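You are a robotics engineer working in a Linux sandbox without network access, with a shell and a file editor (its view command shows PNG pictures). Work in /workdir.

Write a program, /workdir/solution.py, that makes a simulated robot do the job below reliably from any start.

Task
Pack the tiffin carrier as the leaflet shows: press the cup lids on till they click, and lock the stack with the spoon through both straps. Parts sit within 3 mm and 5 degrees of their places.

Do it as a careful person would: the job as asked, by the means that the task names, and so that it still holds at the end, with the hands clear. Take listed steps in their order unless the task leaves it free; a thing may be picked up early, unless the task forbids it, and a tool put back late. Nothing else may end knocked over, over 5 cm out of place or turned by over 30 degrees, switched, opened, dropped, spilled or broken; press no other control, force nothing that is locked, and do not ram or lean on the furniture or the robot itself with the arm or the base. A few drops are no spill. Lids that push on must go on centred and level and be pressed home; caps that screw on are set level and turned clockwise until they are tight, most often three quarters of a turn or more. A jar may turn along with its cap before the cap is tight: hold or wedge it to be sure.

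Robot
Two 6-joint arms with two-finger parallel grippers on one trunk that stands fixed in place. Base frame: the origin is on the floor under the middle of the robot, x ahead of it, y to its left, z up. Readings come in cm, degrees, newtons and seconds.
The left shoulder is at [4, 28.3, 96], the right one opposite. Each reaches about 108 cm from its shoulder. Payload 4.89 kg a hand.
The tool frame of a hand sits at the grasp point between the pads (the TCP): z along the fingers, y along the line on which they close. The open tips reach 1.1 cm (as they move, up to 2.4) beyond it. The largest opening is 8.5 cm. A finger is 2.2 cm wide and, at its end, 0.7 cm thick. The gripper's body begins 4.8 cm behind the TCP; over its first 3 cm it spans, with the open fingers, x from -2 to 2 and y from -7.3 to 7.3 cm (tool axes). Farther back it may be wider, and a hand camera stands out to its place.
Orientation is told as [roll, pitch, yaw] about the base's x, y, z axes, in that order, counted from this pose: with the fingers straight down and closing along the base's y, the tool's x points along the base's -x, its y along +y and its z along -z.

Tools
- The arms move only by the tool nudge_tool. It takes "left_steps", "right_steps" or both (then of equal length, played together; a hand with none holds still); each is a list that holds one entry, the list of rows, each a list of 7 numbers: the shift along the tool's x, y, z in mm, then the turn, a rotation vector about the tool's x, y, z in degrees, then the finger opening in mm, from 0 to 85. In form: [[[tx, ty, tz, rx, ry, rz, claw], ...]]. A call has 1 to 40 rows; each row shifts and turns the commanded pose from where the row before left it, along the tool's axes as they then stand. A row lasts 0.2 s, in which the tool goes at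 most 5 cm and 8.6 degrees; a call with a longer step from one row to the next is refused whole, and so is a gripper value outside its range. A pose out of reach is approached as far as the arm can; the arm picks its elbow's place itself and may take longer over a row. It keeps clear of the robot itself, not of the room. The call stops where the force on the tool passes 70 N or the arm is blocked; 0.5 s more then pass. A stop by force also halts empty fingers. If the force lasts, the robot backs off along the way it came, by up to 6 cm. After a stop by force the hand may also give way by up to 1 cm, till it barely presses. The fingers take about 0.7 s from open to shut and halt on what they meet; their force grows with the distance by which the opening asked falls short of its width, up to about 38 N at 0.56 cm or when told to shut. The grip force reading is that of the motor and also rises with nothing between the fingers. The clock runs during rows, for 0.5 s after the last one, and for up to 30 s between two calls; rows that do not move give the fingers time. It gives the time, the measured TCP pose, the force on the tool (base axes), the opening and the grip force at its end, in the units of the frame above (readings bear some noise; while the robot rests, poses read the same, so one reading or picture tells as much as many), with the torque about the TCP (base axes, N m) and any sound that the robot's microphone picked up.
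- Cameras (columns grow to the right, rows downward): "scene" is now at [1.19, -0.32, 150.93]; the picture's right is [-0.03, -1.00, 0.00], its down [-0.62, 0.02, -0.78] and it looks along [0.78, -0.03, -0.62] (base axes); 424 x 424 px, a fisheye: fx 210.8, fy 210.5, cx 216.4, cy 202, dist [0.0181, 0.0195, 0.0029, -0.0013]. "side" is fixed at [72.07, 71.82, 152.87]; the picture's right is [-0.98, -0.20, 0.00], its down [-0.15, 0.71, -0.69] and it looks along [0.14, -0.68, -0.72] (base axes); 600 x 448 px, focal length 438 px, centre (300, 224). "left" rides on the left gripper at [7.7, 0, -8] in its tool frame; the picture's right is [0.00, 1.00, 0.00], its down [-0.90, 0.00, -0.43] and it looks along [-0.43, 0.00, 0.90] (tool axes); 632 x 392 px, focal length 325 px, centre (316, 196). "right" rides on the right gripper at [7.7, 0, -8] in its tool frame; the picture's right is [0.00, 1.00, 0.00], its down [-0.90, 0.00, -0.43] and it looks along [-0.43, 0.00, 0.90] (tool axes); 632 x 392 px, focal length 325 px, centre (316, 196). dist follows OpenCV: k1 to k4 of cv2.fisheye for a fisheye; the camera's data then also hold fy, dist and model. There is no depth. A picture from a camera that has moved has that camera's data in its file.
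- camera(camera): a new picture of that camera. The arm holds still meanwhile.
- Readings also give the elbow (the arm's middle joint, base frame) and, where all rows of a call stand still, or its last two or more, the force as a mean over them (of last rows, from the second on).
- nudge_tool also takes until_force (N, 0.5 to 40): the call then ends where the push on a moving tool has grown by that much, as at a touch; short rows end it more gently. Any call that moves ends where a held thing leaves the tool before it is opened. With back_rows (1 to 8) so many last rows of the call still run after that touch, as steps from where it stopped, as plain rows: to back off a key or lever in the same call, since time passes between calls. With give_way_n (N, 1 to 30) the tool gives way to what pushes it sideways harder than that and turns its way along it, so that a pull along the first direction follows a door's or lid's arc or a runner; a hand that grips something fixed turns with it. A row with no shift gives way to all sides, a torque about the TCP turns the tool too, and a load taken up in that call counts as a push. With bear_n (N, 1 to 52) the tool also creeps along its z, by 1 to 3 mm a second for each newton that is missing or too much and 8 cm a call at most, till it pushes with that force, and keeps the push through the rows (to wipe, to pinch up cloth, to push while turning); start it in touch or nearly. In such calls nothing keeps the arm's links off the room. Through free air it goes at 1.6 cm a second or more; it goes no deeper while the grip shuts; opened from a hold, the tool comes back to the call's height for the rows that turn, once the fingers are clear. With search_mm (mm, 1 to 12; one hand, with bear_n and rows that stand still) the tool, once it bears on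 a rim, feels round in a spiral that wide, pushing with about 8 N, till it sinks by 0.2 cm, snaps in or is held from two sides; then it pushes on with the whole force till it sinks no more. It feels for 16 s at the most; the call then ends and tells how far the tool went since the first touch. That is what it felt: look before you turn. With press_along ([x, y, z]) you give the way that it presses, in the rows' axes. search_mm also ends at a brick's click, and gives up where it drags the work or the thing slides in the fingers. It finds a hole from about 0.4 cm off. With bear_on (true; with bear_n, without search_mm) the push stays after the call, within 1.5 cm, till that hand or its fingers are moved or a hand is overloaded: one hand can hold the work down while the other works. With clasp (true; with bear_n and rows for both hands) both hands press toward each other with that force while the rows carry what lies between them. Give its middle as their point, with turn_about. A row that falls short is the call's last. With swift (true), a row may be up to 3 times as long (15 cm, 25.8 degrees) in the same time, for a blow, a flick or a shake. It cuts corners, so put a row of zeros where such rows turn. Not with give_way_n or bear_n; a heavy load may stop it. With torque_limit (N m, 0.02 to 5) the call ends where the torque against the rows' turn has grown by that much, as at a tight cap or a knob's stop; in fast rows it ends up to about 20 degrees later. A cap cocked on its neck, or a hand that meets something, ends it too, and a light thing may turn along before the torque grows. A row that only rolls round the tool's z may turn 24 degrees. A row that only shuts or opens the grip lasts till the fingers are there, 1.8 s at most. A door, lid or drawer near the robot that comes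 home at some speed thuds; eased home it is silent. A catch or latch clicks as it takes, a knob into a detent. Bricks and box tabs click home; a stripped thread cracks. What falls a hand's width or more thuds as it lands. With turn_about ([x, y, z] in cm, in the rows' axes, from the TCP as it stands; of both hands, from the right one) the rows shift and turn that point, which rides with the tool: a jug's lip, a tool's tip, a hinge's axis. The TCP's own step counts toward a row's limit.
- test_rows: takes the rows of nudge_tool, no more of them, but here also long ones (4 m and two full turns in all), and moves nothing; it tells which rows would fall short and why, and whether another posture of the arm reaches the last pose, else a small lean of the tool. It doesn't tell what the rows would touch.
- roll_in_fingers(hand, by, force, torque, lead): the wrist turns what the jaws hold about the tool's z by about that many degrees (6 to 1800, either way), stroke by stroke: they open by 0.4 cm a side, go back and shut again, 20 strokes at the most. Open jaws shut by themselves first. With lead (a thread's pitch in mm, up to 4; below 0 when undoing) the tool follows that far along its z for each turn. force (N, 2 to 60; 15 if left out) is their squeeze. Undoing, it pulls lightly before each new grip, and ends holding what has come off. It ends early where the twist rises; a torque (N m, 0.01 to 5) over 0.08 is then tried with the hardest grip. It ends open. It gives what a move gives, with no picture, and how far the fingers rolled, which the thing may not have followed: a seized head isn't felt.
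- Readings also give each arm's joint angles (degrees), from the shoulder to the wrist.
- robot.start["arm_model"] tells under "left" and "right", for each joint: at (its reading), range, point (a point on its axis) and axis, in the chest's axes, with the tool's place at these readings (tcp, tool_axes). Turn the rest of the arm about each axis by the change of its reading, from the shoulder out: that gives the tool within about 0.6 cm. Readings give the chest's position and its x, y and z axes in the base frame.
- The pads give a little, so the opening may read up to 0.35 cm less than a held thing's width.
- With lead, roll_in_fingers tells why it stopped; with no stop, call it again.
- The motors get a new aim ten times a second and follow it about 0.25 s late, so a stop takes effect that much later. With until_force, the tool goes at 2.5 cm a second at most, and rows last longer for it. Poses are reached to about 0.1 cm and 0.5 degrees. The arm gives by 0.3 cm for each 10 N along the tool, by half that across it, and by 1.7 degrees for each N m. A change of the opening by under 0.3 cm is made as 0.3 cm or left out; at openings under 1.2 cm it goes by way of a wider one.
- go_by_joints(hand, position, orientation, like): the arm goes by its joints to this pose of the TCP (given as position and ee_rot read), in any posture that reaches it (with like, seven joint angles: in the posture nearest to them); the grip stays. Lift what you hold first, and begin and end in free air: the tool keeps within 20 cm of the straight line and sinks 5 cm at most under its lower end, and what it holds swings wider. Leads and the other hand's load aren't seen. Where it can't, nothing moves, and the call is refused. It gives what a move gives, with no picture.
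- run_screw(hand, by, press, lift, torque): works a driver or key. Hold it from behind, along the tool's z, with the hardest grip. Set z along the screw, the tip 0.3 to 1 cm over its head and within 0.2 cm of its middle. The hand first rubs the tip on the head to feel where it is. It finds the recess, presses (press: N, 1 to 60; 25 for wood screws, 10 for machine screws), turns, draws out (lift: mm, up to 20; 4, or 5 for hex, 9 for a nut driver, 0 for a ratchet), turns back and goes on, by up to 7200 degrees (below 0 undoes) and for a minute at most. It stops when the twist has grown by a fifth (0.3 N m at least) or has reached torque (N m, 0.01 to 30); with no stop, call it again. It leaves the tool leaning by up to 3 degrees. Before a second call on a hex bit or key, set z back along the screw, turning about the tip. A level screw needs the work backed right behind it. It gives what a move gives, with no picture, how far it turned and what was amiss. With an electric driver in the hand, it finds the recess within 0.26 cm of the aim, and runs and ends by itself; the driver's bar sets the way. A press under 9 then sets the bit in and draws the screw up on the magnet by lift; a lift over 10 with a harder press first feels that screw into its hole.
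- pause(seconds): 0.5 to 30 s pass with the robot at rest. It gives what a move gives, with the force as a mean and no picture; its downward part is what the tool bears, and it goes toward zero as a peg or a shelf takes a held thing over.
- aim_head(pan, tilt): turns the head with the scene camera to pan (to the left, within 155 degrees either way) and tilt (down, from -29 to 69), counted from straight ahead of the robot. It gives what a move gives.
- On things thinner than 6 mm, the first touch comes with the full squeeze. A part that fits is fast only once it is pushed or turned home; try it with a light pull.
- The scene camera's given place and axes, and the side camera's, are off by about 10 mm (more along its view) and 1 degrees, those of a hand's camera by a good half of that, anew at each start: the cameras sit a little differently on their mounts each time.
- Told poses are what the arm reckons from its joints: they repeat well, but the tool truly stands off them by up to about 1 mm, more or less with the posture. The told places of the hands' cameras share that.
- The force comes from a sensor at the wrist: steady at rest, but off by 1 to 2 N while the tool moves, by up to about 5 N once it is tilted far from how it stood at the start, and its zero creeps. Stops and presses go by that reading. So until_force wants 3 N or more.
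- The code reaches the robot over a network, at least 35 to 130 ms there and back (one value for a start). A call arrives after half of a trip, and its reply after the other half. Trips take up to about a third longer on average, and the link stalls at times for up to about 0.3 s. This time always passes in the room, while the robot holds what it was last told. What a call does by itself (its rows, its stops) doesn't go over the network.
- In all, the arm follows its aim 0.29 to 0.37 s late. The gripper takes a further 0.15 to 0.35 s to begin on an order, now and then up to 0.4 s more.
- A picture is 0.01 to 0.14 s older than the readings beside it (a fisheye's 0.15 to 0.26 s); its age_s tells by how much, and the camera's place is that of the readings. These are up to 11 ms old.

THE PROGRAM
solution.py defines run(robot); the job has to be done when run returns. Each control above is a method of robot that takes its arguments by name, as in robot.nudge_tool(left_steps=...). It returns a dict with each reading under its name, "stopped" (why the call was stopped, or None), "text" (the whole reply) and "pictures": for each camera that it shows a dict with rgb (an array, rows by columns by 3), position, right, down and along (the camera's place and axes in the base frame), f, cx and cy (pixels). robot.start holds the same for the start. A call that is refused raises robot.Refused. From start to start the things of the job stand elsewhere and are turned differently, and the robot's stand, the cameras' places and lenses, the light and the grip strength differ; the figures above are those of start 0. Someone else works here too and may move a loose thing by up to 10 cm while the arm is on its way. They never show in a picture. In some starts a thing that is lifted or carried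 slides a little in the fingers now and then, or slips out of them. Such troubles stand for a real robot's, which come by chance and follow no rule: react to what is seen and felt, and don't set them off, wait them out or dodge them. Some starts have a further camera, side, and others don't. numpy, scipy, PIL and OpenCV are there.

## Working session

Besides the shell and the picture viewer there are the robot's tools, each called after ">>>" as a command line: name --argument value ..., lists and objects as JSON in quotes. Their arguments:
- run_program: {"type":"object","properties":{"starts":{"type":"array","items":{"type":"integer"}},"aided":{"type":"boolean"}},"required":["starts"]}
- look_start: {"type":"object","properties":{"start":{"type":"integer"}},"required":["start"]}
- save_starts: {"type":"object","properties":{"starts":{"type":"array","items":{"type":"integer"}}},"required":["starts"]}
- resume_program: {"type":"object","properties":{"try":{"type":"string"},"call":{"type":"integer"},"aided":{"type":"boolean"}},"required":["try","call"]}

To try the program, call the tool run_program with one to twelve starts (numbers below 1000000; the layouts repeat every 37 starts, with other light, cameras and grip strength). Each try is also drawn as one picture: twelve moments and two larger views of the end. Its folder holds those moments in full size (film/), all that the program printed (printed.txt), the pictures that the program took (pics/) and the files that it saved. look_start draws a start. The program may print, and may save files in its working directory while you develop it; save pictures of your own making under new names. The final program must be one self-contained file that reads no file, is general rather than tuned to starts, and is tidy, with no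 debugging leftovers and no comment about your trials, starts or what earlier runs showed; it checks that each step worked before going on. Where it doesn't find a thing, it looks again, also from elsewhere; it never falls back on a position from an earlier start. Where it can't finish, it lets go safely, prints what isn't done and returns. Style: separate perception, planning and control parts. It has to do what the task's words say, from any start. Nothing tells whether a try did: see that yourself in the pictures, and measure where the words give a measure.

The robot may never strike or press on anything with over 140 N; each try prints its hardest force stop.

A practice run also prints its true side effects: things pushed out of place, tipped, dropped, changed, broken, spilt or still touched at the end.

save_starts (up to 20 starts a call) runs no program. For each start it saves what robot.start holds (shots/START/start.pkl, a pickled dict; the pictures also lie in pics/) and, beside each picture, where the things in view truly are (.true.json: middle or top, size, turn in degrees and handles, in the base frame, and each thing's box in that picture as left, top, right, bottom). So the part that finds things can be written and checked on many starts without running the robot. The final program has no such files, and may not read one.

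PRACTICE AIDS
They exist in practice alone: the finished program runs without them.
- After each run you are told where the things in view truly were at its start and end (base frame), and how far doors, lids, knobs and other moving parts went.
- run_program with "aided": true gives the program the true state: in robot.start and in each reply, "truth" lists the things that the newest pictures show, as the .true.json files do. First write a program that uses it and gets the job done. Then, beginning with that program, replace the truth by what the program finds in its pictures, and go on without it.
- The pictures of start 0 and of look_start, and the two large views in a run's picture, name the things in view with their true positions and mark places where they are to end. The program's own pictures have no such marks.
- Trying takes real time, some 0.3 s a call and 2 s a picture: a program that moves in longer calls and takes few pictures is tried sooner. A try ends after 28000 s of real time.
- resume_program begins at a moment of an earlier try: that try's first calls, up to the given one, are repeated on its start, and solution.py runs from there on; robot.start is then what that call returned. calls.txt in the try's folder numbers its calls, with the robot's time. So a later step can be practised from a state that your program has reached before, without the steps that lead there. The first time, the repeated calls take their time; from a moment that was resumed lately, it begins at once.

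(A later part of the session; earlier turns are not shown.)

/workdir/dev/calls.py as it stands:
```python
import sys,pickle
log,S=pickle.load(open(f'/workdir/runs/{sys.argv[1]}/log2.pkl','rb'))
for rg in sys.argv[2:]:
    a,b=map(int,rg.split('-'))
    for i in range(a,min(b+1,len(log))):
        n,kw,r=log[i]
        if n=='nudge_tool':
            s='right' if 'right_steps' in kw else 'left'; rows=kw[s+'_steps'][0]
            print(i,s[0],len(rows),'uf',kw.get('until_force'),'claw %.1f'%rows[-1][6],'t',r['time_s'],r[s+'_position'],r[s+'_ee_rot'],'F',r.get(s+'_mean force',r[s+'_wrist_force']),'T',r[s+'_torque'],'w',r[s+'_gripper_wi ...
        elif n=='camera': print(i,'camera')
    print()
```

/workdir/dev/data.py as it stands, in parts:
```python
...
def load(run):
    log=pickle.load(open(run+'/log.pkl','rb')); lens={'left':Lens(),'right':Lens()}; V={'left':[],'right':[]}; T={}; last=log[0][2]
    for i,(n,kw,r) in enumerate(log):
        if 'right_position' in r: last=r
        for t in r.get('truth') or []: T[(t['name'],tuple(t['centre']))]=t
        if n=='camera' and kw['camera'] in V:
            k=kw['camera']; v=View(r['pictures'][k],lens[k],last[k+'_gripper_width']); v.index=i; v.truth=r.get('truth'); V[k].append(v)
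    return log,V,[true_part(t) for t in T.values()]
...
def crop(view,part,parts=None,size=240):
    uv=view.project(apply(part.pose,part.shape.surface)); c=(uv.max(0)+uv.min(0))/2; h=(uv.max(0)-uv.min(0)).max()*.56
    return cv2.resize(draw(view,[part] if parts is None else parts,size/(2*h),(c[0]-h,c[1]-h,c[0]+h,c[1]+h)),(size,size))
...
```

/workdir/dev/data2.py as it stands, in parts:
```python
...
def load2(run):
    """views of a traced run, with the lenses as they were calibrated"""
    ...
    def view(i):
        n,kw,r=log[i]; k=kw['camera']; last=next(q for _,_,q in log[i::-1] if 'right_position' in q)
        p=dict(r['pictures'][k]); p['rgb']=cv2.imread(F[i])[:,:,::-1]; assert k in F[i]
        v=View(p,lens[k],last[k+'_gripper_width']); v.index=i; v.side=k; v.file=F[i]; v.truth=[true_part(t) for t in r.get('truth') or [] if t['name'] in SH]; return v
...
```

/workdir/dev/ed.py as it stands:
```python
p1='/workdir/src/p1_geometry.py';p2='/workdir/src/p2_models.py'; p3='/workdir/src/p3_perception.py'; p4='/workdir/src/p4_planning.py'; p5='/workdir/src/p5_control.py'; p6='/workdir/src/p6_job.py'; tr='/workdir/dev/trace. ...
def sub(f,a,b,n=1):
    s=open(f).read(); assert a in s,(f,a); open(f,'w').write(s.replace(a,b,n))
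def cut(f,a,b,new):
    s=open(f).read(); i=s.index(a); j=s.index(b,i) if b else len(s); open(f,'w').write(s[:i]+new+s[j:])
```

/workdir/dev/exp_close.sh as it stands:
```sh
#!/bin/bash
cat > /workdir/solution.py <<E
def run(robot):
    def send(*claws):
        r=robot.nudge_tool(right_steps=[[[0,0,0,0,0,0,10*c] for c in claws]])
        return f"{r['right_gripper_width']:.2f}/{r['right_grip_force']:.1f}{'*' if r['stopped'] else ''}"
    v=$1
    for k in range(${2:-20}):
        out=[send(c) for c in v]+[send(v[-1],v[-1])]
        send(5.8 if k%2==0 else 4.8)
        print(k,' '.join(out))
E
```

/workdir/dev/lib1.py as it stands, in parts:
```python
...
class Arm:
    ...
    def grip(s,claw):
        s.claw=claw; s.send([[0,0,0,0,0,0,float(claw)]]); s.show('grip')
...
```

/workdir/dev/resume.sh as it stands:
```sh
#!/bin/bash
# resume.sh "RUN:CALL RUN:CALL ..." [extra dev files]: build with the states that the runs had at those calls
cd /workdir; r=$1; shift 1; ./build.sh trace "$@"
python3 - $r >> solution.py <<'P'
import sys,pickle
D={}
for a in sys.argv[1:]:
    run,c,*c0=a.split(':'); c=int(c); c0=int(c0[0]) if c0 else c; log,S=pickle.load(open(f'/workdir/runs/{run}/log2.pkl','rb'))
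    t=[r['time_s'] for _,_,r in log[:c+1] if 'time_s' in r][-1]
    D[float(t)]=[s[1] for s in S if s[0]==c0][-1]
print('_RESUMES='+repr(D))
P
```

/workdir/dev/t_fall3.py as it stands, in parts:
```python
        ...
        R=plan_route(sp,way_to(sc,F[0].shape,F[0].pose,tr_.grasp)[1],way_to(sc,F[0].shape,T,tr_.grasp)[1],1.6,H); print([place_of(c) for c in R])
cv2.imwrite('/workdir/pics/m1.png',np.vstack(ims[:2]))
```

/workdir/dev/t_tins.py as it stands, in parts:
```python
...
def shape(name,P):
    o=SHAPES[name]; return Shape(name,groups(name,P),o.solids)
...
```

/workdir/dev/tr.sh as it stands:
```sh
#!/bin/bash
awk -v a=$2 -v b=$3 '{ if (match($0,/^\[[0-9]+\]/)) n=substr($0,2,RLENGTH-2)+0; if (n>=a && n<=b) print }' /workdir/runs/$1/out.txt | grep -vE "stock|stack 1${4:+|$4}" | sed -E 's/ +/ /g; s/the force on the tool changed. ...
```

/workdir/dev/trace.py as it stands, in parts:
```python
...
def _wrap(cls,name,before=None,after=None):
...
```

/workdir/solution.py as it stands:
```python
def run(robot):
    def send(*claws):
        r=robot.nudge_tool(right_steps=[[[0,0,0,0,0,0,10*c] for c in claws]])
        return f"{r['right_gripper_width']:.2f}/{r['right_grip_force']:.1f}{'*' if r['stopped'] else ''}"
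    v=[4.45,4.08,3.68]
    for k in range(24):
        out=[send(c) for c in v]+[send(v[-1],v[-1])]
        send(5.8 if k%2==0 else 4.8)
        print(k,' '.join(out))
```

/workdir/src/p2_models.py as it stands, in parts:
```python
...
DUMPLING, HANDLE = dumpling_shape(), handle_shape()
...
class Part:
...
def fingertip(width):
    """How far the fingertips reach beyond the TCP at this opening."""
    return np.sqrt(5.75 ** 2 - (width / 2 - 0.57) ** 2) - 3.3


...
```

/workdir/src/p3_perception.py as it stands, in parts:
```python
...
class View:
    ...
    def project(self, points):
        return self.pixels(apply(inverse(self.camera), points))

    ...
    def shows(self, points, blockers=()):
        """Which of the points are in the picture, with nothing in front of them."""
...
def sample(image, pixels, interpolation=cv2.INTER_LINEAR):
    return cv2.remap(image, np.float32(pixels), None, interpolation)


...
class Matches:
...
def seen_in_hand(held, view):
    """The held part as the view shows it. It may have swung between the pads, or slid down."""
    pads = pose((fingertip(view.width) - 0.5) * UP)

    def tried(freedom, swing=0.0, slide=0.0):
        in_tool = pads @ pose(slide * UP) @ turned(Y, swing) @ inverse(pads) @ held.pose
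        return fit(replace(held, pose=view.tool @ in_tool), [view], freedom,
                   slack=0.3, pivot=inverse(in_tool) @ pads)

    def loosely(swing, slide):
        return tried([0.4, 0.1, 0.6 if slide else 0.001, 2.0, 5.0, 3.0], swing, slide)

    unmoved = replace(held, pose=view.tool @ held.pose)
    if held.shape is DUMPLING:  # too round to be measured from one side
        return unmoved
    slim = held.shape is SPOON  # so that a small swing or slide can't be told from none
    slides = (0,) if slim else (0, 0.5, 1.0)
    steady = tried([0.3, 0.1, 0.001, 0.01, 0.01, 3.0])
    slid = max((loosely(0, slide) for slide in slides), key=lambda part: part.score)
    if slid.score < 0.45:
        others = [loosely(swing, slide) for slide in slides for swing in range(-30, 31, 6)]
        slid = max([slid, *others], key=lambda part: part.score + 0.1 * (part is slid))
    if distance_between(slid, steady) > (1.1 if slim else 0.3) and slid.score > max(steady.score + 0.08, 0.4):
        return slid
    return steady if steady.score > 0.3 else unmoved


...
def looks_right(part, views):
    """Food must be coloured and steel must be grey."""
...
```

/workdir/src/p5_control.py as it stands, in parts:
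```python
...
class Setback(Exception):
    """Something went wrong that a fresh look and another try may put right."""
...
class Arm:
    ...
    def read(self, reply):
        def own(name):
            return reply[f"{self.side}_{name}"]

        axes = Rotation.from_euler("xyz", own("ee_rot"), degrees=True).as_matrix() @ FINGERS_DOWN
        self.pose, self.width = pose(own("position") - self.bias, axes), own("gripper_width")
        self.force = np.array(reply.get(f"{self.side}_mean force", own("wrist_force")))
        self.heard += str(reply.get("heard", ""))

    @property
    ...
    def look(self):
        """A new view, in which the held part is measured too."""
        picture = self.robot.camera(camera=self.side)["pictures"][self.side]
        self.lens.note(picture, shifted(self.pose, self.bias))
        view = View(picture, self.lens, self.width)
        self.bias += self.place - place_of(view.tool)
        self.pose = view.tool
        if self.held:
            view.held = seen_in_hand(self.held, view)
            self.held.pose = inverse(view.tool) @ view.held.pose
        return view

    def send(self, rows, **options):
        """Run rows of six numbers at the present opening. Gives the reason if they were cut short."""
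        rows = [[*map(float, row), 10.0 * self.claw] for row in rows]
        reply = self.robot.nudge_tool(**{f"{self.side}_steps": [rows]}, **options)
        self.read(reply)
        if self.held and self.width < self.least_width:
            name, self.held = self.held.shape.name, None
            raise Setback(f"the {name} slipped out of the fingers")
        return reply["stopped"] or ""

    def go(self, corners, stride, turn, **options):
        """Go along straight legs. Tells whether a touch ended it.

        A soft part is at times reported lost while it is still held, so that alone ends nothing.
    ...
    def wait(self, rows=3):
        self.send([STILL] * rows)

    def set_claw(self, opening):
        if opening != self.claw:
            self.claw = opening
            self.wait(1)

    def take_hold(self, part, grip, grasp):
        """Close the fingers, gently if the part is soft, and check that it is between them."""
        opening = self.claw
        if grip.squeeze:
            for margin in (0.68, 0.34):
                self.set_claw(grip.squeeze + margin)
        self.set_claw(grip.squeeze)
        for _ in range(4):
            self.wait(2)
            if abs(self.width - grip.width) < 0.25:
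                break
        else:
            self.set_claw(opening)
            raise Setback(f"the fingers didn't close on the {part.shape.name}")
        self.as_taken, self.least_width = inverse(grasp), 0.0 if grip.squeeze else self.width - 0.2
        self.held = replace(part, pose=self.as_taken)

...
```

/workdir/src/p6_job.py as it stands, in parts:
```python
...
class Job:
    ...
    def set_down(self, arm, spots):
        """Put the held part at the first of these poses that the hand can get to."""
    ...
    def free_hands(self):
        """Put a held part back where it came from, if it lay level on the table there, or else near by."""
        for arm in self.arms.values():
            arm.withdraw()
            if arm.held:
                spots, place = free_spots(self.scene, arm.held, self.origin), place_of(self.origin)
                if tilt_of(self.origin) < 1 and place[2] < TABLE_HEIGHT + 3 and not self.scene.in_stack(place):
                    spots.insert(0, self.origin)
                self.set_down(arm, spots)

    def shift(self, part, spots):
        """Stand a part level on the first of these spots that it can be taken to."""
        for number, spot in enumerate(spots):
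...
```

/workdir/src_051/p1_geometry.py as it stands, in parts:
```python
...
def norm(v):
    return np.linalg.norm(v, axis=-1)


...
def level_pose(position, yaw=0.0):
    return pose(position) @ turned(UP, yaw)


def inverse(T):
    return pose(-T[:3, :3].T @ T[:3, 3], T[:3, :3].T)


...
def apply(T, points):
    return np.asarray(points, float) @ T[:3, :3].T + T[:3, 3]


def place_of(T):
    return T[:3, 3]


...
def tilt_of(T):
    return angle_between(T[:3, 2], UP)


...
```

>>> resume_program --try "056_start112" --call 391

```text
start 112: the program ran to its end; ended at 1050 s after 120 calls; force stops 0; side effects: none; picture: runs/059_start112/film.png
truly, at the start (base frame, cm): tiffin frame middle [65.8, -54.6, 83.2], turned 169.0 degrees; deep tiffin tin middle [66.8, -28.7, 78.6], turned 26.0 degrees; tiffin cover middle [83.6, -18.1, 76.6], turned 40.0 degrees; flatbread tin middle [97.4, -27.7, 77.4], turned -8.0 degrees; relish cup middle [31.3, -80.8, 77.1], turned -134.0 degrees; tiffin divider middle [36.8, -87.8, 77.4], turned -126.0 degrees; fried dumpling middle [50.5, -63.5, 77.4], turned 45.0 degrees; relish cup middle [34.1, -58.9, 77.1], turned 45.0 degrees; deep tiffin tin middle [81.8, -40.1, 78.6], turned 40.0 degrees; fried dumpling middle [45.8, -68.3, 77.4], turned 85.0 degrees; tiffin handle middle [51.4, -72.0, 79.1], turned -135.0 degrees; relish cup middle [25.7, -75.4, 77.1], turned -65.0 degrees; fried dumpling middle [28.9, -65.1, 77.4], turned -151.0 degrees; locking spoon middle [53.1, -78.6, 76.7], turned -135.0 degrees; relish cup lid middle [45.1, -58.8, 76.7], turned 45.0 degrees; relish cup lid middle [39.6, -64.3, 76.7], turned 45.0 degrees
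truly, at the end (base frame, cm): tiffin frame middle [55.2, -43.9, 83.2], turned -134.0 degrees; deep tiffin tin middle [55.3, -43.9, 77.4], turned 59.0 degrees; tiffin cover middle [83.6, -18.1, 76.6], turned 40.0 degrees; flatbread tin middle [97.4, -27.7, 77.4], turned -8.0 degrees; tiffin divider middle [55.5, -42.6, 82.2], turned -14.0 degrees; fried dumpling middle [50.5, -63.5, 77.4], turned 45.0 degrees; deep tiffin tin middle [55.2, -43.9, 82.9], turned 65.0 degrees; fried dumpling middle [45.8, -68.3, 77.4], turned 85.0 degrees; tiffin handle middle [51.4, -72.0, 79.1], turned -135.0 degrees; fried dumpling middle [28.8, -65.1, 77.4], turned -150.0 degrees; locking spoon middle [53.1, -78.6, 76.7], turned -135.0 degrees; relish board middle [40.8, -71.4, 75.4], turned -135.0 degrees
0 4.48/0.0 4.08/0.0 3.76/0.8 3.76/0.9
1 4.45/0.1 4.12/0.1 3.55/16.6 3.69/0.0*
2 4.52/0.1 4.12/0.0 3.72/0.4 3.72/0.3
3 4.41/0.1 4.12/0.1 3.55/1.7 3.55/1.1
4 4.41/0.1 4.12/0.1 3.55/2.1 3.55/1.4
5 4.52/0.0 4.12/0.1 3.72/0.7 3.72/0.3
6 4.45/0.0 4.12/0.0 3.55/1.1 3.55/1.7
7 4.45/0.0 4.12/0.1 3.76/0.3 3.76/0.0
8 4.45/0.1 4.12/0.0 3.76/0.3 3.76/0.6
9 4.45/0.1 4.05/0.1 3.69/1.3 3.69/0.5
10 4.48/0.1 4.08/0.1 3.69/0.5 3.69/0.1
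11 4.48/0.1 4.08/0.1 3.72/0.2 3.72/0.6
12 4.48/0.1 4.12/0.0 3.72/0.8 3.72/0.4
13 4.52/0.1 4.12/0.0 3.55/1.5 3.55/1.5
14 4.52/0.1 4.12/0.1 3.55/1.7 3.55/1.7
15 4.41/0.0 4.12/0.0 3.76/0.9 3.76/0.2
16 4.45/0.0 4.12/0.1 3.76/0.6 3.76/0.1
17 4.45/0.2 4.05/0.0 3.69/0.3 3.69/0.7
18 4.48/0.0 4.08/0.0 3.69/0.5 3.69/0.5
19 4.48/0.0 4.08/0.1 3.72/0.4 3.72/0.9
20 4.48/0.0 4.08/0.0 3.72/0.8 3.72/0.0
21 4.52/0.0 4.12/0.1 3.72/0.2 3.72/0.1
22 4.45/0.0 4.12/0.0 3.55/1.2 3.55/1.5
23 4.45/0.0 4.12/0.0 3.76/0.3 3.76/0.3
```

```bash
cd /workdir; sed -n '/^def dumpling_shape/,/^def /p' src/p2_models.py; sed -n 55,100p src/p4_planning.py; cat dev/data.py | head -40; cat dev/mk_held.py
```

```text
def dumpling_shape():
    edges = [edge(np.tile(1.8 * UP, (40, 1)), heading(np.arange(40) * 9.0), 2.0)]
    solids = [Ring(0, 0.7, 0, 3.6), Ring(0, 1.5, 0.65, 2.95), Ring(0, 1.85, 1.3, 2.3)]
    return Shape("dumpling", edges, solids, patch=circle(0.7, 3.6), food=True)


def frame_shape():

    def styles(self, higher):
        """The tool's poses in the part's frame, before any spin."""
        for yaw, sway, lean in itertools.product(self.yaws, self.sways, self.leans):
            tips = np.add(self.tips, (higher + 0.6 * abs(np.sin(np.radians(lean)))) * UP)
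            axes = turned(X, sway) @ turned(Y, lean) @ pose(axes=FINGERS_DOWN)
            yield level_pose(tips, yaw) @ axes @ pose((self.depth - fingertip(self.width)) * UP)


def either_way(*angles):
    return tuple(sorted({sign * angle for angle in angles for sign in (1, -1)}))


def wall_grip(tin, depth):
    return Grip((5.93, 0, tin.height - depth / 2), 0.4, 2.6, 1.6, either_way(0, 12, 24, 36), yaws=(90, 270),
                depth=depth / 2)


GRIPS = {
    FRAME: Grip((6.4, 0, 16), 0.3, 3.0, 2.5, either_way(0, 15, 30), yaws=(90, 270), spins=(0, 180)),
    DEEP_TIN: wall_grip(DEEP_TIN, 2.5), BREAD_TIN: wall_grip(BREAD_TIN, 1.5), COVER: wall_grip(COVER, 1.0),
    CUP: Grip((0, 0, 1.75), 4.7, 6.4, 5.2, either_way(0, 8, 14, 28, 42), spins=tuple(range(0, 360, 5))),
    LID: Grip((0, 0, 1.05), 1.4, 3.4, 2.1, either_way(0, 8, 14, 28, 40)),
    CLOSED_CUP: Grip((0, 0, 3.6), 1.4, 2.4, 2.1, either_way(0, 8, 14)),
    DIVIDER: Grip((0, 0, 2.25), 1.25, 3.2, 2.0, either_way(0, 10, 20, 32, 45), near=6.5),
    DUMPLING: Grip((0, 0, 0.98), 3.75, 5.8, 4.3, either_way(0, 3, 12, 16, 30), squeeze=3.66),
    HANDLE: Grip((0, 0, 3.7), 1.6, 3.6, 3.0, either_way(0, 20), either_way(0, 12, 24, 36), spins=(0, 180)),
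    SPOON: Grip((3.75, 0, -0.3), 1.0, 2.0, 2.0, (-22,), either_way(0, 5, 10, 15, 20), yaws=(180,), spins=(0,)),
    THREADED_SPOON: Grip((BOWL - 0.1, 0, -1.0), 3.15, 4.8, 4.4, (-26,), either_way(0, 4), yaws=(180,), spins=(0,)),
    LYING_CUP: Grip((0.5, 0, 2.35), 4.7, 6.4, 5.8, either_way(0, 35, 45, 55), yaws=(0, 180), spins=(0,), depth=1),
    UPTURNED_CUP: Grip((0, 0, 1.6), 4.7, 6.4, 5.8, either_way(0, 35, 45, 55), depth=1),
    UPTURNED_LID: Grip((0, 0, 1.55), 4.9, 6.4, 6.4, either_way(0, 25, 48, 55, 62, 75), depth=1),
    LYING_HANDLE: Grip((2.0, 0, 1.4), 1.6, 2.8, 3.4, (0,), either_way(0, 12, 24), (90, 270), (0,), depth=0.5),
}
# The turns about its y that bring a fallen part nearer to upright, the best first. It drops the rest of the way.
RIGHTING = {LYING_CUP: [-90], UPTURNED_CUP: either_way(90), UPTURNED_LID: [140, -140, 120, -120, 108, -108],
            LYING_HANDLE: [-92, -80, -68]}


@dataclass
class Seating:
    """How a kind of part is brought down on its seat."""
    offsets: list  # in the frame's axes, tried in turn while it comes to rest too high
    too_high: float = 0.45
    rim: float = 0.0  # the height over its seat at which it may catch on the way

import sys,pickle,time,glob,re; sys.path.insert(0,'/workdir')
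import numpy as np
for f in ('p1_geometry','p2_models','p3_perception','p4_planning'): exec(compile(open(f'/workdir/src/{f}.py').read(),f,'exec'))
np.set_printoptions(precision=2,suppress=True,linewidth=200)
SH={'tiffin frame':FRAME,'locking spoon':SPOON,'relish cup lid':LID,'tiffin cover':COVER,'tiffin divider':DIVIDER,'fried dumpling':DUMPLING,'deep tiffin tin':DEEP_TIN,'flatbread tin':BREAD_TIN,'relish cup':CUP,'tiffin handle':HANDLE}
def true_part(t):
    s=SH[t['name']]; c=np.array(t['centre'],float); c[2]-=t['size'][2]/2
    if s is SPOON: c[2]+=.5
    if s is DIVIDER: c=c-1.35*heading(t['yaw']+90)
    p=Part(s,level_pose(c,t['yaw'])); p.tilt=t['tilt']; p.centre=np.array(t['centre']); return p
def load(run):
    log=pickle.load(open(run+'/log.pkl','rb')); lens={'left':Lens(),'right':Lens()}; V={'left':[],'right':[]}; T={}; last=log[0][2]
    for i,(n,kw,r) in enumerate(log):
        if 'right_position' in r: last=r
        for t in r.get('truth') or []: T[(t['name'],tuple(t['centre']))]=t
        if n=='camera' and kw['camera'] in V:
            k=kw['camera']; v=View(r['pictures'][k],lens[k],last[k+'_gripper_width']); v.index=i; v.truth=r.get('truth'); V[k].append(v)
    return log,V,[true_part(t) for t in T.values()]
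def draw(view,parts,scale=1,box=None,others=True,gain=None):
    im=view.rgb[:,:,::-1]; 
    x0,y0,x1,y1=box or (0,0,632,392)
    im=cv2.warpAffine(im,np.float32([[scale,0,(-x0+.5)*scale-.5],[0,scale,(-y0+.5)*scale-.5]]),(int((x1-x0)*scale),int((y1-y0)*scale)),flags=cv2.INTER_CUBIC)
    im=np.uint8(np.clip(im/(gain or np.percentile(im,99.5)),0,1)**.8*255).copy()
    for p in parts:
        ch=visible_samples(p,view,[q for q in parts if q is not p] if others else [])
        P=edge_points(moved(p.pose,p.shape.edges[ch]),place_of(view.camera))
        for u,v in (view.project(P)-[x0,y0]+.5)*scale-.5: cv2.circle(im,(int(round(u)),int(round(v))),1 if scale>2 else 0,(0,255,0),-1)
    return im
def crop(view,part,parts=None,size=240):
    uv=view.project(apply(part.pose,part.shape.surface)); c=(uv.max(0)+uv.min(0))/2; h=(uv.max(0)-uv.min(0)).max()*.56
    return cv2.resize(draw(view,[part] if parts is None else parts,size/(2*h),(c[0]-h,c[1]-h,c[0]+h,c[1]+h)),(size,size))
def d6(T): return np.r_[place_of(T),rotation_vector(T[:3,:3])]
def true_lens(W,P):
    """lens from the true heights of flat parts, without the pads"""
    calibrate_by_pads(W); lens=W[0].lens
    flat=[p for p in P if p.tilt<1 and p.shape in (CUP,LID,DEEP_TIN,BREAD_TIN,COVER,FRAME)]
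    flat=[p for p in flat if fit(p,W,leeway(p.shape)).score>.3]
    for it,spread in enumerate([.3,.2,.15,.1,.06,.06,.06]):
        N=np.eye(6)*.1; g=np.zeros(6)
        for p in flat:
exec(open('/workdir/dev/data2.py').read())
out=[]
for b in sys.argv[1:]:
  for run in sorted(glob.glob(f'/workdir/runs/{b}_*')):
    log,S,idx,view=load2(run); seen=set()
    for l in open(run+'/out.txt'):
        m=re.match(r'\[(\d+)\]\s+held (.*?) s0',l)
        if not m or m.group(2) in('spoon','threaded spoon','dumpling') or m.group(2) in seen or m.group(2) not in SHAPES: continue
        i=int(m.group(1)); v=view(i); c=[p for p in v.truth if p.shape is SHAPES[m.group(2)] and norm(p.middle-place_of(v.tool))<12 and p.place[2]>77 and p.tilt<=1]
        if not c: continue
        p=min(c,key=lambda p:norm(p.middle-place_of(v.tool))); seen.add(m.group(2))
        r=log[i][2]['pictures'][v.side]
        out.append((run.split('/')[-1],i,m.group(2),p.pose,{**r,'rgb':np.uint8(v.rgb)},v.lens.correction,v.lens.told_mount,v.width))
pickle.dump(out,open('/workdir/dev/held.pkl','wb')); print(len(out))
```

```bash
cd /workdir; cat > dev/t_heldd.py <<'E'
exec(open('/workdir/dev/data2.py').read())
res=[]
for b in sys.argv[1:]:
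  for run in sorted(glob.glob(f'/workdir/runs/{b}*')):
    try: log,S,idx,view=load2(run)
    except Exception as e: continue
    for l in open(run+'/out.txt'):
        m=re.match(r'\[(\d+)\]\s+held dumpling',l)
        if not m: continue
        i=int(m.group(1)); v=view(i)
        pick=[int(x) for x in re.findall(r'\[(\d+)\] PICK dumpling',open(run+'/out.txt').read()) if int(x)<i][-1]
        # nominal pose in hand: centre 0.82 above the tips along world up
        tips=apply(v.tool,fingertip(3.75)*UP); 
        c=[p for p in v.truth if p.shape is DUMPLING]
        best=None
        for lean in (0,):
            P=Part(DUMPLING,level_pose(tips-(0.98+0.6*abs(np.sin(np.radians(180-tilt_of(v.tool)))))*UP,0))
        d=min([norm(p.centre-P.place-1.8*UP) for p in c] or [9])
        f=fit(P,[v],[.15,.15,.15,.01,.01,.01],slack=.2)
        pts=apply(P.pose,DUMPLING.surface); eye=place_of(v.camera)
        ok=v.shows(pts,[P]); col=(sample(v.rgb,v.project(pts)[None])[0,ok]+4)/v.cast
        sat=np.log(col[:,0]/col[:,2])
        res.append((run.split('/')[-1],i,d,f.score,ok.sum(),(sat>.36).mean(),looks_right(P,[v])))
R=np.array([r[2:6] for r in res],float); h=R[:,0]<.7
print(h.sum(),'held: score pct',np.percentile(R[h,1],[0,1,5,50,95]),'frac',np.percentile(R[h,3],[0,1,5,50,95]),'n',R[h,2].min())
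for r in res:
    if r[2]>=.7 or r[3]<.35: print(r[0],r[1],np.array(r[2:6]),r[6])
E
OMP_NUM_THREADS=1 python3 dev/t_heldd.py 038 041 048 051 053 056 057
```

```text
254 held: score pct [0.12 0.31 0.41 0.53 0.61] frac [0.85 0.86 0.87 0.95 1.  ] n 92.0
038_start12 497 [14.57  0.09 96.    0.35] False
038_start12 500 [ 6.72  0.18 96.    0.25] True
038_start12 539 [ 14.67   0.08 100.     0.29] False
038_start12 542 [  6.68   0.17 100.     0.23] True
038_start22 526 [  0.03   0.26 100.     0.89] True
041_start14 175 [ 25.82   0.21 101.     0.78] True
041_start14 179 [ 18.16   0.06 103.     0.07] True
041_start14 218 [ 25.85   0.22 105.     0.74] True
041_start14 222 [ 18.17   0.08 105.     0.07] False
041_start14 323 [ 14.24   0.07 103.     0.81] True
041_start14 327 [  6.8    0.08 103.     0.05] False
048_start33 432 [  0.52   0.18 102.     0.95] True
048_start33 436 [  0.54   0.12 102.     0.95] True
048_start35 451 [  1.03   0.04 104.     0.96] True
051_start107 443 [ 14.07   0.22 102.     0.96] True
051_start107 447 [  3.94   0.02 101.     0.67] True
056_start118 451 [14.5   0.04 98.    0.43] False
056_start118 455 [ 6.65  0.15 98.    0.27] True
057_start122 80 [ 3.72  0.08 99.    0.74] True
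057_start122 84 [ 1.16  0.02 99.    0.97] True
057_start122 89 [ 7.68  0.07 98.    0.49] True
```

```bash
cd /workdir; dev/tr.sh 056_start118 436 490 | head -30; python3 dev/calls.py 056_start118 443-458 | sed -E 's/T \[[-0-9., ]*\]//' | cut -c1-170;  dev/tr.sh 048_start33 415 470 | head -20
```

```text
[436] stack 3 stack s0.61 tilt 0.0/0 err [ 0.04 -0.02 0.2 ] yaw -0.3
[436] SEAT divider s0.69 off [ 0.05 -0.03 0.03] tilt 0.4 yaw 0.4 misfit 0.20 true [0.05 0.01 0. ] 0
[436] SEAT dumpling 1 s0.60 off [ 0.03 -0.01 -0. ] tilt 0.0 yaw 0.0 misfit 0.11 true [-0. -0.05 -0.1 ] 0
[436] SEAT dumpling 2 s0.62 off [ 0.09 -0.02 -0. ] tilt 0.0 yaw -0.0 misfit 0.30 true [ 0.12 0.05 -0.1 ] 0
[436] PICK dumpling [ 82.03 -25.28 75.6 ] right slant 3 merit 0.30 t=642 sim=1019
[441] follow 2 True dumpling s0.70 tilt 0.0/0 err [ 0.03 -0.04 0. ] raw s0.70 z 75.63 t 0.0
[446] REPLY stopped in row 1 (right hand): the held thing left the tool; the commanded pose is now the measured one 
[451] held dumpling s0.70 tilt 0.4 at [66.58 -3.28 93.94] moved [-0. 0. 0. 0. -0. 0.]
[455] held dumpling s0.70 tilt 0.4 at [66.06 -3.37 84.01] moved [ 0. -0. -0. -0. 0. 0.]
[455] stack 2 stack s0.58 tilt 0.0/0 err [ 0.07 -0.03 0.19] yaw -0.3
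[458] lowered 0.02 miss [-0. 0.05 0.02] F [-0.56 -0.04 0.39] w 3.71
[468] stack 3 stack s0.61 tilt 0.0/0 err [ 0.04 -0.04 0.18] yaw -0.3
[468] follow 3 False dumpling s0.70 tilt 0.4 at [66.02 -3.3 80.57] raw s0.21 z 80.10 t 1.6
[468] SEAT divider s0.67 off [ 0.04 -0.02 0.01] tilt 0.0 yaw 0.3 misfit 0.16 true [0.05 0.01 0. ] 0
[468] SEAT dumpling 1 s0.61 off [ 0.03 -0.01 -0. ] tilt 0.0 yaw 0.0 misfit 0.11 true [-0. -0.05 -0.1 ] 0
[468] SEAT dumpling 2 s0.63 off [ 0.08 -0.03 -0. ] tilt 0.0 yaw -0.0 misfit 0.29 true [ 0.12 0.05 -0.1 ] 0
[468] look over [ 82.03 -25.24 75.6 ] ['dumpling']
[479] now missing [] dumpling s0.63 tilt 0.4/103 err [ 0.03 -0.11 0.07]
[479] PICK dumpling [ 83.93 -22.81 75.67] right slant 0 merit 0.21 t=680 sim=1102
[484] follow 2 True dumpling s0.62 tilt 0.0/103 err [ 0.04 -0.09 -0. ] raw s0.62 z 75.57 t 0.0
443 r 1 uf None claw 43.4 t 1034.3 [82.15, -25.24, 78.87] [-0.2, 2.6, 0.1] F [-0.46, -0.15, 0.4]  w 4.33 gf 0.0  
444 r 1 uf None claw 40.0 t 1035.7 [82.16, -25.24, 78.87] [-0.2, 2.6, 0.1] F [-0.47, -0.14, 0.35]  w 4.02 gf 0.0  
445 r 1 uf None claw 36.6 t 1037.1 [82.15, -25.24, 78.94] [-0.3, 2.6, 0.1] F [-0.51, -0.13, 0.83]  w 3.71 gf 0.1  
446 r 2 uf None claw 36.6 t 1037.7 [82.16, -25.24, 78.93] [-0.3, 2.6, 0.1] F [-0.47, -0.16, 0.33]  w 3.71 gf 0.0 in row 1 (right hand): the held thing left the tool; the 
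447 r 9 uf 9.0 claw 36.6 t 1040.2 [82.16, -25.25, 82.41] [0.3, 3.0, 0.1] F [-0.63, -0.16, -0.15]  w 3.71 gf 0.7  
448 r 8 uf None claw 36.6 t 1042.5 [82.14, -25.16, 99.76] [0.3, 3.0, 0.1] F [-0.79, -0.18, 0.52]  w 3.71 gf 0.0  
449 r 11 uf None claw 36.6 t 1045.3 [66.76, -3.29, 99.77] [-0.4, 2.8, 1.7] F [-0.51, 0.23, 0.51]  w 3.71 gf 0.0  
450 r 3 uf None claw 36.6 t 1046.6 [66.74, -3.32, 97.27] [0.2, 3.3, 1.7] F [-0.24, -0.19, 0.2]  w 3.71 gf 0.2  
451 camera
452 r 3 uf 6.0 claw 36.6 t 1048.0 [66.65, -3.29, 97.37] [0.1, 2.8, 1.7] F [-0.5, -0.18, 0.69]  w 3.71 gf 0.0  
453 r 40 uf 5.0 claw 36.6 t 1056.6 [66.25, -3.38, 87.61] [-0.4, 2.9, 1.7] F [-0.5, -0.2, 0.3]  w 3.71 gf 0.3  
454 r 3 uf 5.0 claw 36.6 t 1057.9 [66.22, -3.37, 87.33] [0.2, 3.3, 1.7] F [-0.41, -0.04, 0.5]  w 3.71 gf 0.1  
455 camera
456 r 3 uf 5.0 claw 36.6 t 1059.3 [66.21, -3.37, 87.33] [0.1, 2.8, 1.2] F [-0.58, -0.17, 0.48]  w 3.71 gf 0.0  
457 r 9 uf 5.0 claw 36.6 t 1061.7 [66.14, -3.27, 84.81] [0.1, 2.8, 1.7] F [-0.46, -0.1, 0.59]  w 3.71 gf 0.1  
458 r 14 uf 3.0 claw 36.6 t 1065.2 [66.22, -3.26, 83.89] [-0.3, 3.3, 1.7] F [-0.56, -0.04, 0.39]  w 3.71 gf 0.1  

[415] stack 3 stack s0.61 tilt 0.0/0 err [-0.06 0.05 0.15] yaw -0.6
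[415] SEAT divider s0.67 off [-0.05 0.01 -0.01] tilt 0.5 yaw 0.1 misfit 0.15 true [-0.03 -0.02 0. ] 0
[415] SEAT dumpling 1 s0.61 off [-0.05 -0.05 -0. ] tilt 0.0 yaw 0.0 misfit 0.24 true [-0.03 -0.1 -0.1 ] 0
[415] PICK dumpling [ 80.43 -49.43 74. ] right slant 12 merit 0.40 t=766 sim=1023
[420] follow 2 True dumpling s0.70 tilt 0.0/141 err [ 0.05 -0.05 -0.1 ] raw s0.70 z 74.04 t 0.0
[425] REPLY stopped in row 1 (right hand): the held thing left the tool; the commanded pose is now the measured one 
[426] REPLY stopped in row 2 (right hand): the held thing left the tool; the commanded pose is now the measured one 
[432] held dumpling s0.70 tilt 0.3/141 err [-0.07 0.05 0.52] moved [ 0. -0. -0. -0. 0. 0.]
[436] held dumpling s0.70 tilt 0.2/141 err [-0.07 0. 0.54] moved [-0. 0. 0. 0. 0. 0.]
[436] stack 2 stack s0.59 tilt 0.0/0 err [-0.09 -0. 0.13] yaw -0.5
[439] lowered 0.04 miss [0.02 0. 0.04] F [0.16 0.76 0.93] w 3.68
[449] stack 3 stack s0.62 tilt 0.0/0 err [-0.06 0.05 0.18] yaw -0.3
[449] SEAT divider s0.69 off [-0.04 -0.01 0. ] tilt 0.6 yaw -0.1 misfit 0.13 true [-0.03 -0.02 0. ] 0
[449] SEAT dumpling 1 s0.63 off [-0.05 -0.07 -0. ] tilt 0.0 yaw 0.0 misfit 0.28 true [-0.03 -0.1 -0.1 ] 0
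[449] SEAT dumpling 2 s0.57 off [-0.04 -0.16 0. ] tilt 0.0 yaw 0.0 misfit 0.53 true [-0.02 -0.1 0. ] 141
[449] PICK dumpling [ 85.85 -29.51 75.6 ] right slant 3 merit 0.30 t=805 sim=1101
[454] follow 2 True dumpling s0.60 tilt 0.0/0 err [-0.05 0.02 0. ] raw s0.60 z 75.60 t 0.0
[464] held dumpling s0.60 tilt 0.3/0 err [-0.03 -0.03 -0.1 ] moved [-0. -0. 0. 0. 0. 0.]
[467] held dumpling s0.60 tilt 0.2/0 err [-0.04 0.03 -0.03] moved [ 0. 0. -0. -0. 0. 0.]
[467] stack 2 stack s0.61 tilt 0.0/0 err [-0.08 0.02 0.24] yaw -0.3
```

```bash
cd /workdir; cat > dev/t_dv.py <<'E'
exec(open('/workdir/dev/data2.py').read())
ims=[]
for run,calls in (('056_start118',(439,441,482,484,491,495)),('048_start33',(418,420,432,436,452,454))):
    log,S,idx,view=load2('/workdir/runs/'+run)
    for c in calls:
        v=view(min(idx,key=lambda i:abs(i-c))); D=[p for p in v.truth if p.shape is DUMPLING]
        p=min(D,key=lambda p:norm(p.centre-place_of(v.tool))); im=crop(v,p,[],200); cv2.putText(im,f'{v.index} t{p.tilt}',(3,14),0,.5,(0,255,255),1); ims.append(im)
cv2.imwrite('/workdir/pics/m1.png',np.vstack([np.hstack(ims[:6]),np.hstack(ims[6:])]))
log,S=pickle.load(open('/workdir/runs/056_start118/log2.pkl','rb')); print([t for t in log[484][2]['truth'] if 'dump' in t['name']])
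E
OMP_NUM_THREADS=1 python3 dev/t_dv.py
```

```text
[{'name': 'fried dumpling', 'centre': [83.9, -22.7, 77.4], 'size': [4.0, 4.0, 3.6], 'yaw': -59.0, 'tilt': 103, 'foot_top_z': [74.3, 80.6]}, {'name': 'fried dumpling', 'centre': [71.0, -6.0, 82.2], 'size': [4.0, 4.0, 3.6], 'yaw': -24.0, 'tilt': 0, 'foot_top_z': [80.4, 84.0]}, {'name': 'fried dumpling', 'centre': [70.9, -0.4, 82.2], 'size': [4.0, 4.0, 3.6], 'yaw': -129.0, 'tilt': 0, 'foot_top_z': [80.4, 84.0]}]
```

View /workdir/pics/m1.png

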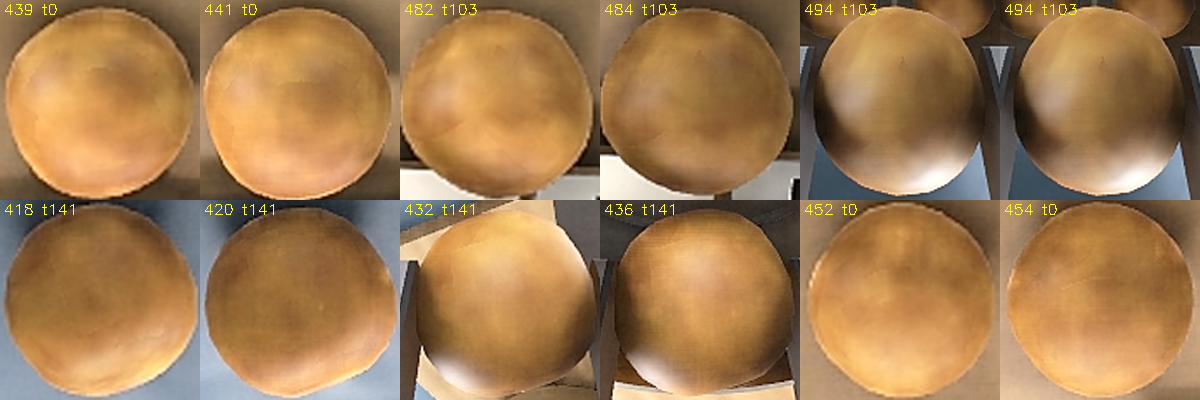

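```bash
cd /workdir; dev/exp_close.sh "[4.1,3.68]" 30
```

```text
(no output)
```

>>> resume_program --try "056_start112" --call 391

```text
start 112: the program ran to its end; ended at 1048 s after 120 calls; force stops 0; side effects: none; picture: runs/060_start112/film.png
truly, at the start (base frame, cm): tiffin frame middle [65.8, -54.6, 83.2], turned 169.0 degrees; deep tiffin tin middle [66.8, -28.7, 78.6], turned 26.0 degrees; tiffin cover middle [83.6, -18.1, 76.6], turned 40.0 degrees; flatbread tin middle [97.4, -27.7, 77.4], turned -8.0 degrees; relish cup middle [31.3, -80.8, 77.1], turned -134.0 degrees; tiffin divider middle [36.8, -87.8, 77.4], turned -126.0 degrees; fried dumpling middle [50.5, -63.5, 77.4], turned 45.0 degrees; relish cup middle [34.1, -58.9, 77.1], turned 45.0 degrees; deep tiffin tin middle [81.8, -40.1, 78.6], turned 40.0 degrees; fried dumpling middle [45.8, -68.3, 77.4], turned 85.0 degrees; tiffin handle middle [51.4, -72.0, 79.1], turned -135.0 degrees; relish cup middle [25.7, -75.4, 77.1], turned -65.0 degrees; fried dumpling middle [28.9, -65.1, 77.4], turned -151.0 degrees; locking spoon middle [53.1, -78.6, 76.7], turned -135.0 degrees; relish cup lid middle [45.1, -58.8, 76.7], turned 45.0 degrees; relish cup lid middle [39.6, -64.3, 76.7], turned 45.0 degrees
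truly, at the end (base frame, cm): tiffin frame middle [55.2, -43.9, 83.2], turned -134.0 degrees; deep tiffin tin middle [55.3, -43.9, 77.4], turned 59.0 degrees; tiffin cover middle [83.6, -18.1, 76.6], turned 40.0 degrees; flatbread tin middle [97.4, -27.7, 77.4], turned -8.0 degrees; tiffin divider middle [55.5, -42.6, 82.2], turned -14.0 degrees; fried dumpling middle [50.5, -63.5, 77.4], turned 45.0 degrees; deep tiffin tin middle [55.2, -43.9, 82.9], turned 65.0 degrees; fried dumpling middle [45.8, -68.3, 77.4], turned 85.0 degrees; tiffin handle middle [51.4, -72.0, 79.1], turned -135.0 degrees; fried dumpling middle [28.8, -65.0, 77.4], turned -149.0 degrees; locking spoon middle [53.1, -78.6, 76.7], turned -135.0 degrees; relish board middle [40.8, -71.4, 75.4], turned -135.0 degrees
0 4.08/0.0 3.76/1.1 3.76/0.8
1 4.12/0.0 4.67/0.0* 3.76/0.7
2 4.12/0.0 3.65/3.0 3.59/1.9
3 4.08/0.0 3.72/1.0 3.72/1.5
4 4.12/0.1 3.55/1.5 3.55/1.7
5 4.12/0.0 3.95/0.1* 3.76/0.8
6 4.16/0.0 3.72/1.1 3.72/1.6
7 4.08/0.0 3.76/1.4 3.76/1.4
8 4.12/0.0 3.65/3.0 3.59/1.8
9 4.05/0.1 3.72/1.0 3.72/0.9
10 4.08/0.0 3.76/0.6 3.76/1.0
11 4.12/0.1 3.65/2.6 3.65/1.5
12 4.08/0.0 3.76/0.7 3.76/0.4
13 4.12/0.1 4.67/0.1* 3.72/0.9
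14 4.12/0.1 3.84/2.8* 3.72/0.3
15 4.08/0.0 3.72/0.3 3.72/0.3
16 4.12/0.0 3.72/0.6 3.72/0.4
17 4.12/0.0 3.55/1.9 3.55/1.2
18 4.12/0.2 3.76/0.8 3.76/0.5
19 4.12/0.0 3.76/0.2 3.76/0.1
20 4.16/0.0 3.69/1.1 3.69/0.5
21 4.08/0.1 3.69/0.8 3.69/0.3
22 4.08/0.2 3.72/0.4 3.72/1.0
23 4.08/0.1 3.72/0.0 3.72/0.4
24 4.12/0.1 3.55/1.2 3.55/1.7
25 4.12/0.0 3.76/0.6 3.72/0.6
26 4.12/0.1 3.55/1.7 3.55/1.3
27 4.12/0.0 3.72/0.3 3.72/0.1
28 4.12/0.1 3.55/2.1 3.55/1.4
29 4.12/0.1 3.55/1.2 3.55/1.0
```

```bash
cd /workdir; cat > /tmp/e.py <<'E'
exec(open('/workdir/dev/ed.py').read())
sub(p3,'''    if held.shape is DUMPLING:  # too round to be measured from one side
        return unmoved
''','''    if held.shape is DUMPLING:  # too round to be measured from one side, but the score tells whether it is there
        return replace(unmoved, score=max(loosely(0, slide).score for slide in (0, 0.5)))
''')
sub(p5,'''        self.force = np.array(reply.get(f"{self.side}_mean force", own("wrist_force")))
''','''        self.force = np.array(reply.get(f"{self.side}_mean force", own("wrist_force")))
        self.grip_force = own("grip_force")
''')
sub(p5,'''            self.held.pose = inverse(view.tool) @ view.held.pose
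        return view
''','''            self.held.pose = inverse(view.tool) @ view.held.pose
            if self.held.shape is DUMPLING and view.held.score < 0.35 and self.grip_is_slack():
                self.lose()
        return view

    def grip_is_slack(self):
        forces = []
        for _ in range(5):
            self.wait(1)
            forces.append(self.grip_force)
        return np.mean(forces) < 0.2

    def lose(self):
        name, self.held = self.held.shape.name, None
        raise Setback(f"the {name} slipped out of the fingers")
''')
sub(p5,'''        if self.held and self.width < self.least_width:
            name, self.held = self.held.shape.name, None
            raise Setback(f"the {name} slipped out of the fingers")
''','''        if self.held and self.width < self.least_width:
            self.lose()
''')
sub(p5,'''        if grip.squeeze:
            for margin in (0.68, 0.34):
                self.set_claw(grip.squeeze + margin)
''','''        for stop in grip.squeeze + np.array([0.78, 0.39]):
            if grip.squeeze and stop < self.claw - 0.3:
                self.set_claw(stop)
''')
sub(p6,'''                self.set_down(arm, spots)

    def shift''','''                self.set_down(arm, spots)
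                self.doubtful.append(self.scene.loose[-1].place)

    def shift''')
E
python3 /tmp/e.py; cat build.sh; grep -n "_drop" -r dev/*.py | head; tail -20 runs/057_start122/solution.py | cut -c1-200
```

```text
#!/bin/bash
cd /workdir; cat src/p[1-6]*.py > solution.py; for f in "$@"; do cat dev/$f.py >> solution.py; done; python3 -c "import ast;ast.parse(open('solution.py').read())"
    _R=_Rec(robot); t=robot.start.get('time_s',1e9)
    if _RESUMES and t>0: _RESUME=_RESUMES[min(_RESUMES,key=lambda k:abs(k-t))]
    with open('out.txt','w') as f, _cl.redirect_stdout(f):
        try: _run(_R)
        except Exception: print(_tb.format_exc())
        _say(f'END t={_t.time()-_R.t0:.0f} cpu={_t.process_time():.0f} sim={_R.time:.0f}')
    _pk.dump((_R.log,_S),open('log2.pkl','wb'))
    print(''.join(l for l in open('out.txt') if l.startswith(('Setback','Stopped','The ','Traceback')))[-600:])
_N=[0]
def _cnt(j,r,m):
    _N[0]+=1
    if _N[0]>=_MAXSTOCK: raise Unfinished('dev stop')
_MAXSTOCK=6
_wrap(Job,'take_stock',after=_cnt)
_RESUMES={905.6: {'boards': [[[0.9999997382425857, -0.0007235431985248679, 0.0, 79.4788052214734], [0.0007235431985248679, 0.9999997382425857, 0.0, -33.39743384271068], [0.0, 0.0, 1.0, 74.0], [0.0, 0.

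def _drop(j,r,m,robot):
    j.scene.loose=[p for p in j.scene.loose if p.shape is not DIVIDER]; j.doubtful=[j.arms['right'].place]; j.busy=j.arms['right']
_wrap(Job,'__init__',after=_drop)
_MAXSTOCK=3
```

```bash
cd /workdir; dev/resume.sh "056_start122:375:352" stop4; cat >> solution.py <<'E'

def _drop(j,r,m,robot):
    j.scene.loose=[p for p in j.scene.loose if p.shape is not DIVIDER]; j.doubtful=[j.arms['right'].place]; j.busy=j.arms['right']
_wrap(Job,'__init__',after=_drop)
_MAXSTOCK=7
E
```

```text
(no output)
```

>>> resume_program --try "056_start122" --call 375 --aided true

```text
start 122: the program ran to its end; ended at 1461 s after 258 calls; force stops 0; side effects: none; picture: runs/061_start122/film.png
truly, at the start (base frame, cm): tiffin frame middle [77.2, -4.2, 83.2], turned 178.0 degrees; deep tiffin tin middle [68.1, 16.8, 78.6], turned -148.0 degrees; tiffin cover middle [68.4, 41.1, 76.6], turned 17.0 degrees; flatbread tin middle [93.8, 42.5, 77.2], turned 160.0 degrees; relish cup middle [66.0, -21.5, 77.1], turned 90.0 degrees; tiffin divider middle [78.5, -48.1, 77.6], turned 44.0 degrees; fried dumpling middle [80.9, -21.0, 77.4], turned 90.0 degrees; relish cup middle [66.1, -45.9, 77.1], turned 132.0 degrees; deep tiffin tin middle [85.1, 12.2, 78.6], turned 166.0 degrees; fried dumpling middle [80.9, -27.8, 77.4], turned 130.0 degrees; tiffin handle middle [87.5, -26.5, 79.1], turned -90.0 degrees; relish cup middle [64.6, -37.8, 77.1], turned 94.0 degrees; fried dumpling middle [89.6, -46.0, 77.4], turned 53.0 degrees; locking spoon middle [93.3, -29.9, 76.7], turned -90.0 degrees; relish cup lid middle [73.7, -21.5, 76.7], turned 90.0 degrees; relish cup lid middle [71.3, -28.9, 76.7], turned 127.0 degrees
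truly, at the end (base frame, cm): tiffin frame middle [70.5, -3.5, 83.2], turned 92.0 degrees; deep tiffin tin middle [70.6, -3.5, 77.4], turned 151.0 degrees; tiffin cover middle [68.4, 41.1, 76.6], turned 17.0 degrees; flatbread tin middle [93.8, 42.5, 77.2], turned 160.0 degrees; tiffin divider middle [69.9, -2.3, 82.2], turned 31.0 degrees; fried dumpling middle [72.3, -6.4, 82.2], turned -10.0 degrees; deep tiffin tin middle [70.6, -3.6, 82.9], turned 143.0 degrees; fried dumpling middle [72.2, -0.7, 82.2], turned -164.0 degrees; tiffin handle middle [87.5, -26.5, 79.1], turned -90.0 degrees; fried dumpling middle [67.4, -3.6, 82.2], turned 124.0 degrees; locking spoon middle [93.3, -29.9, 76.7], turned -90.0 degrees
Setback: the divider won't go down.
Stopped: dev stop. Not done: flatbread tin, cover, handle, spoon
```

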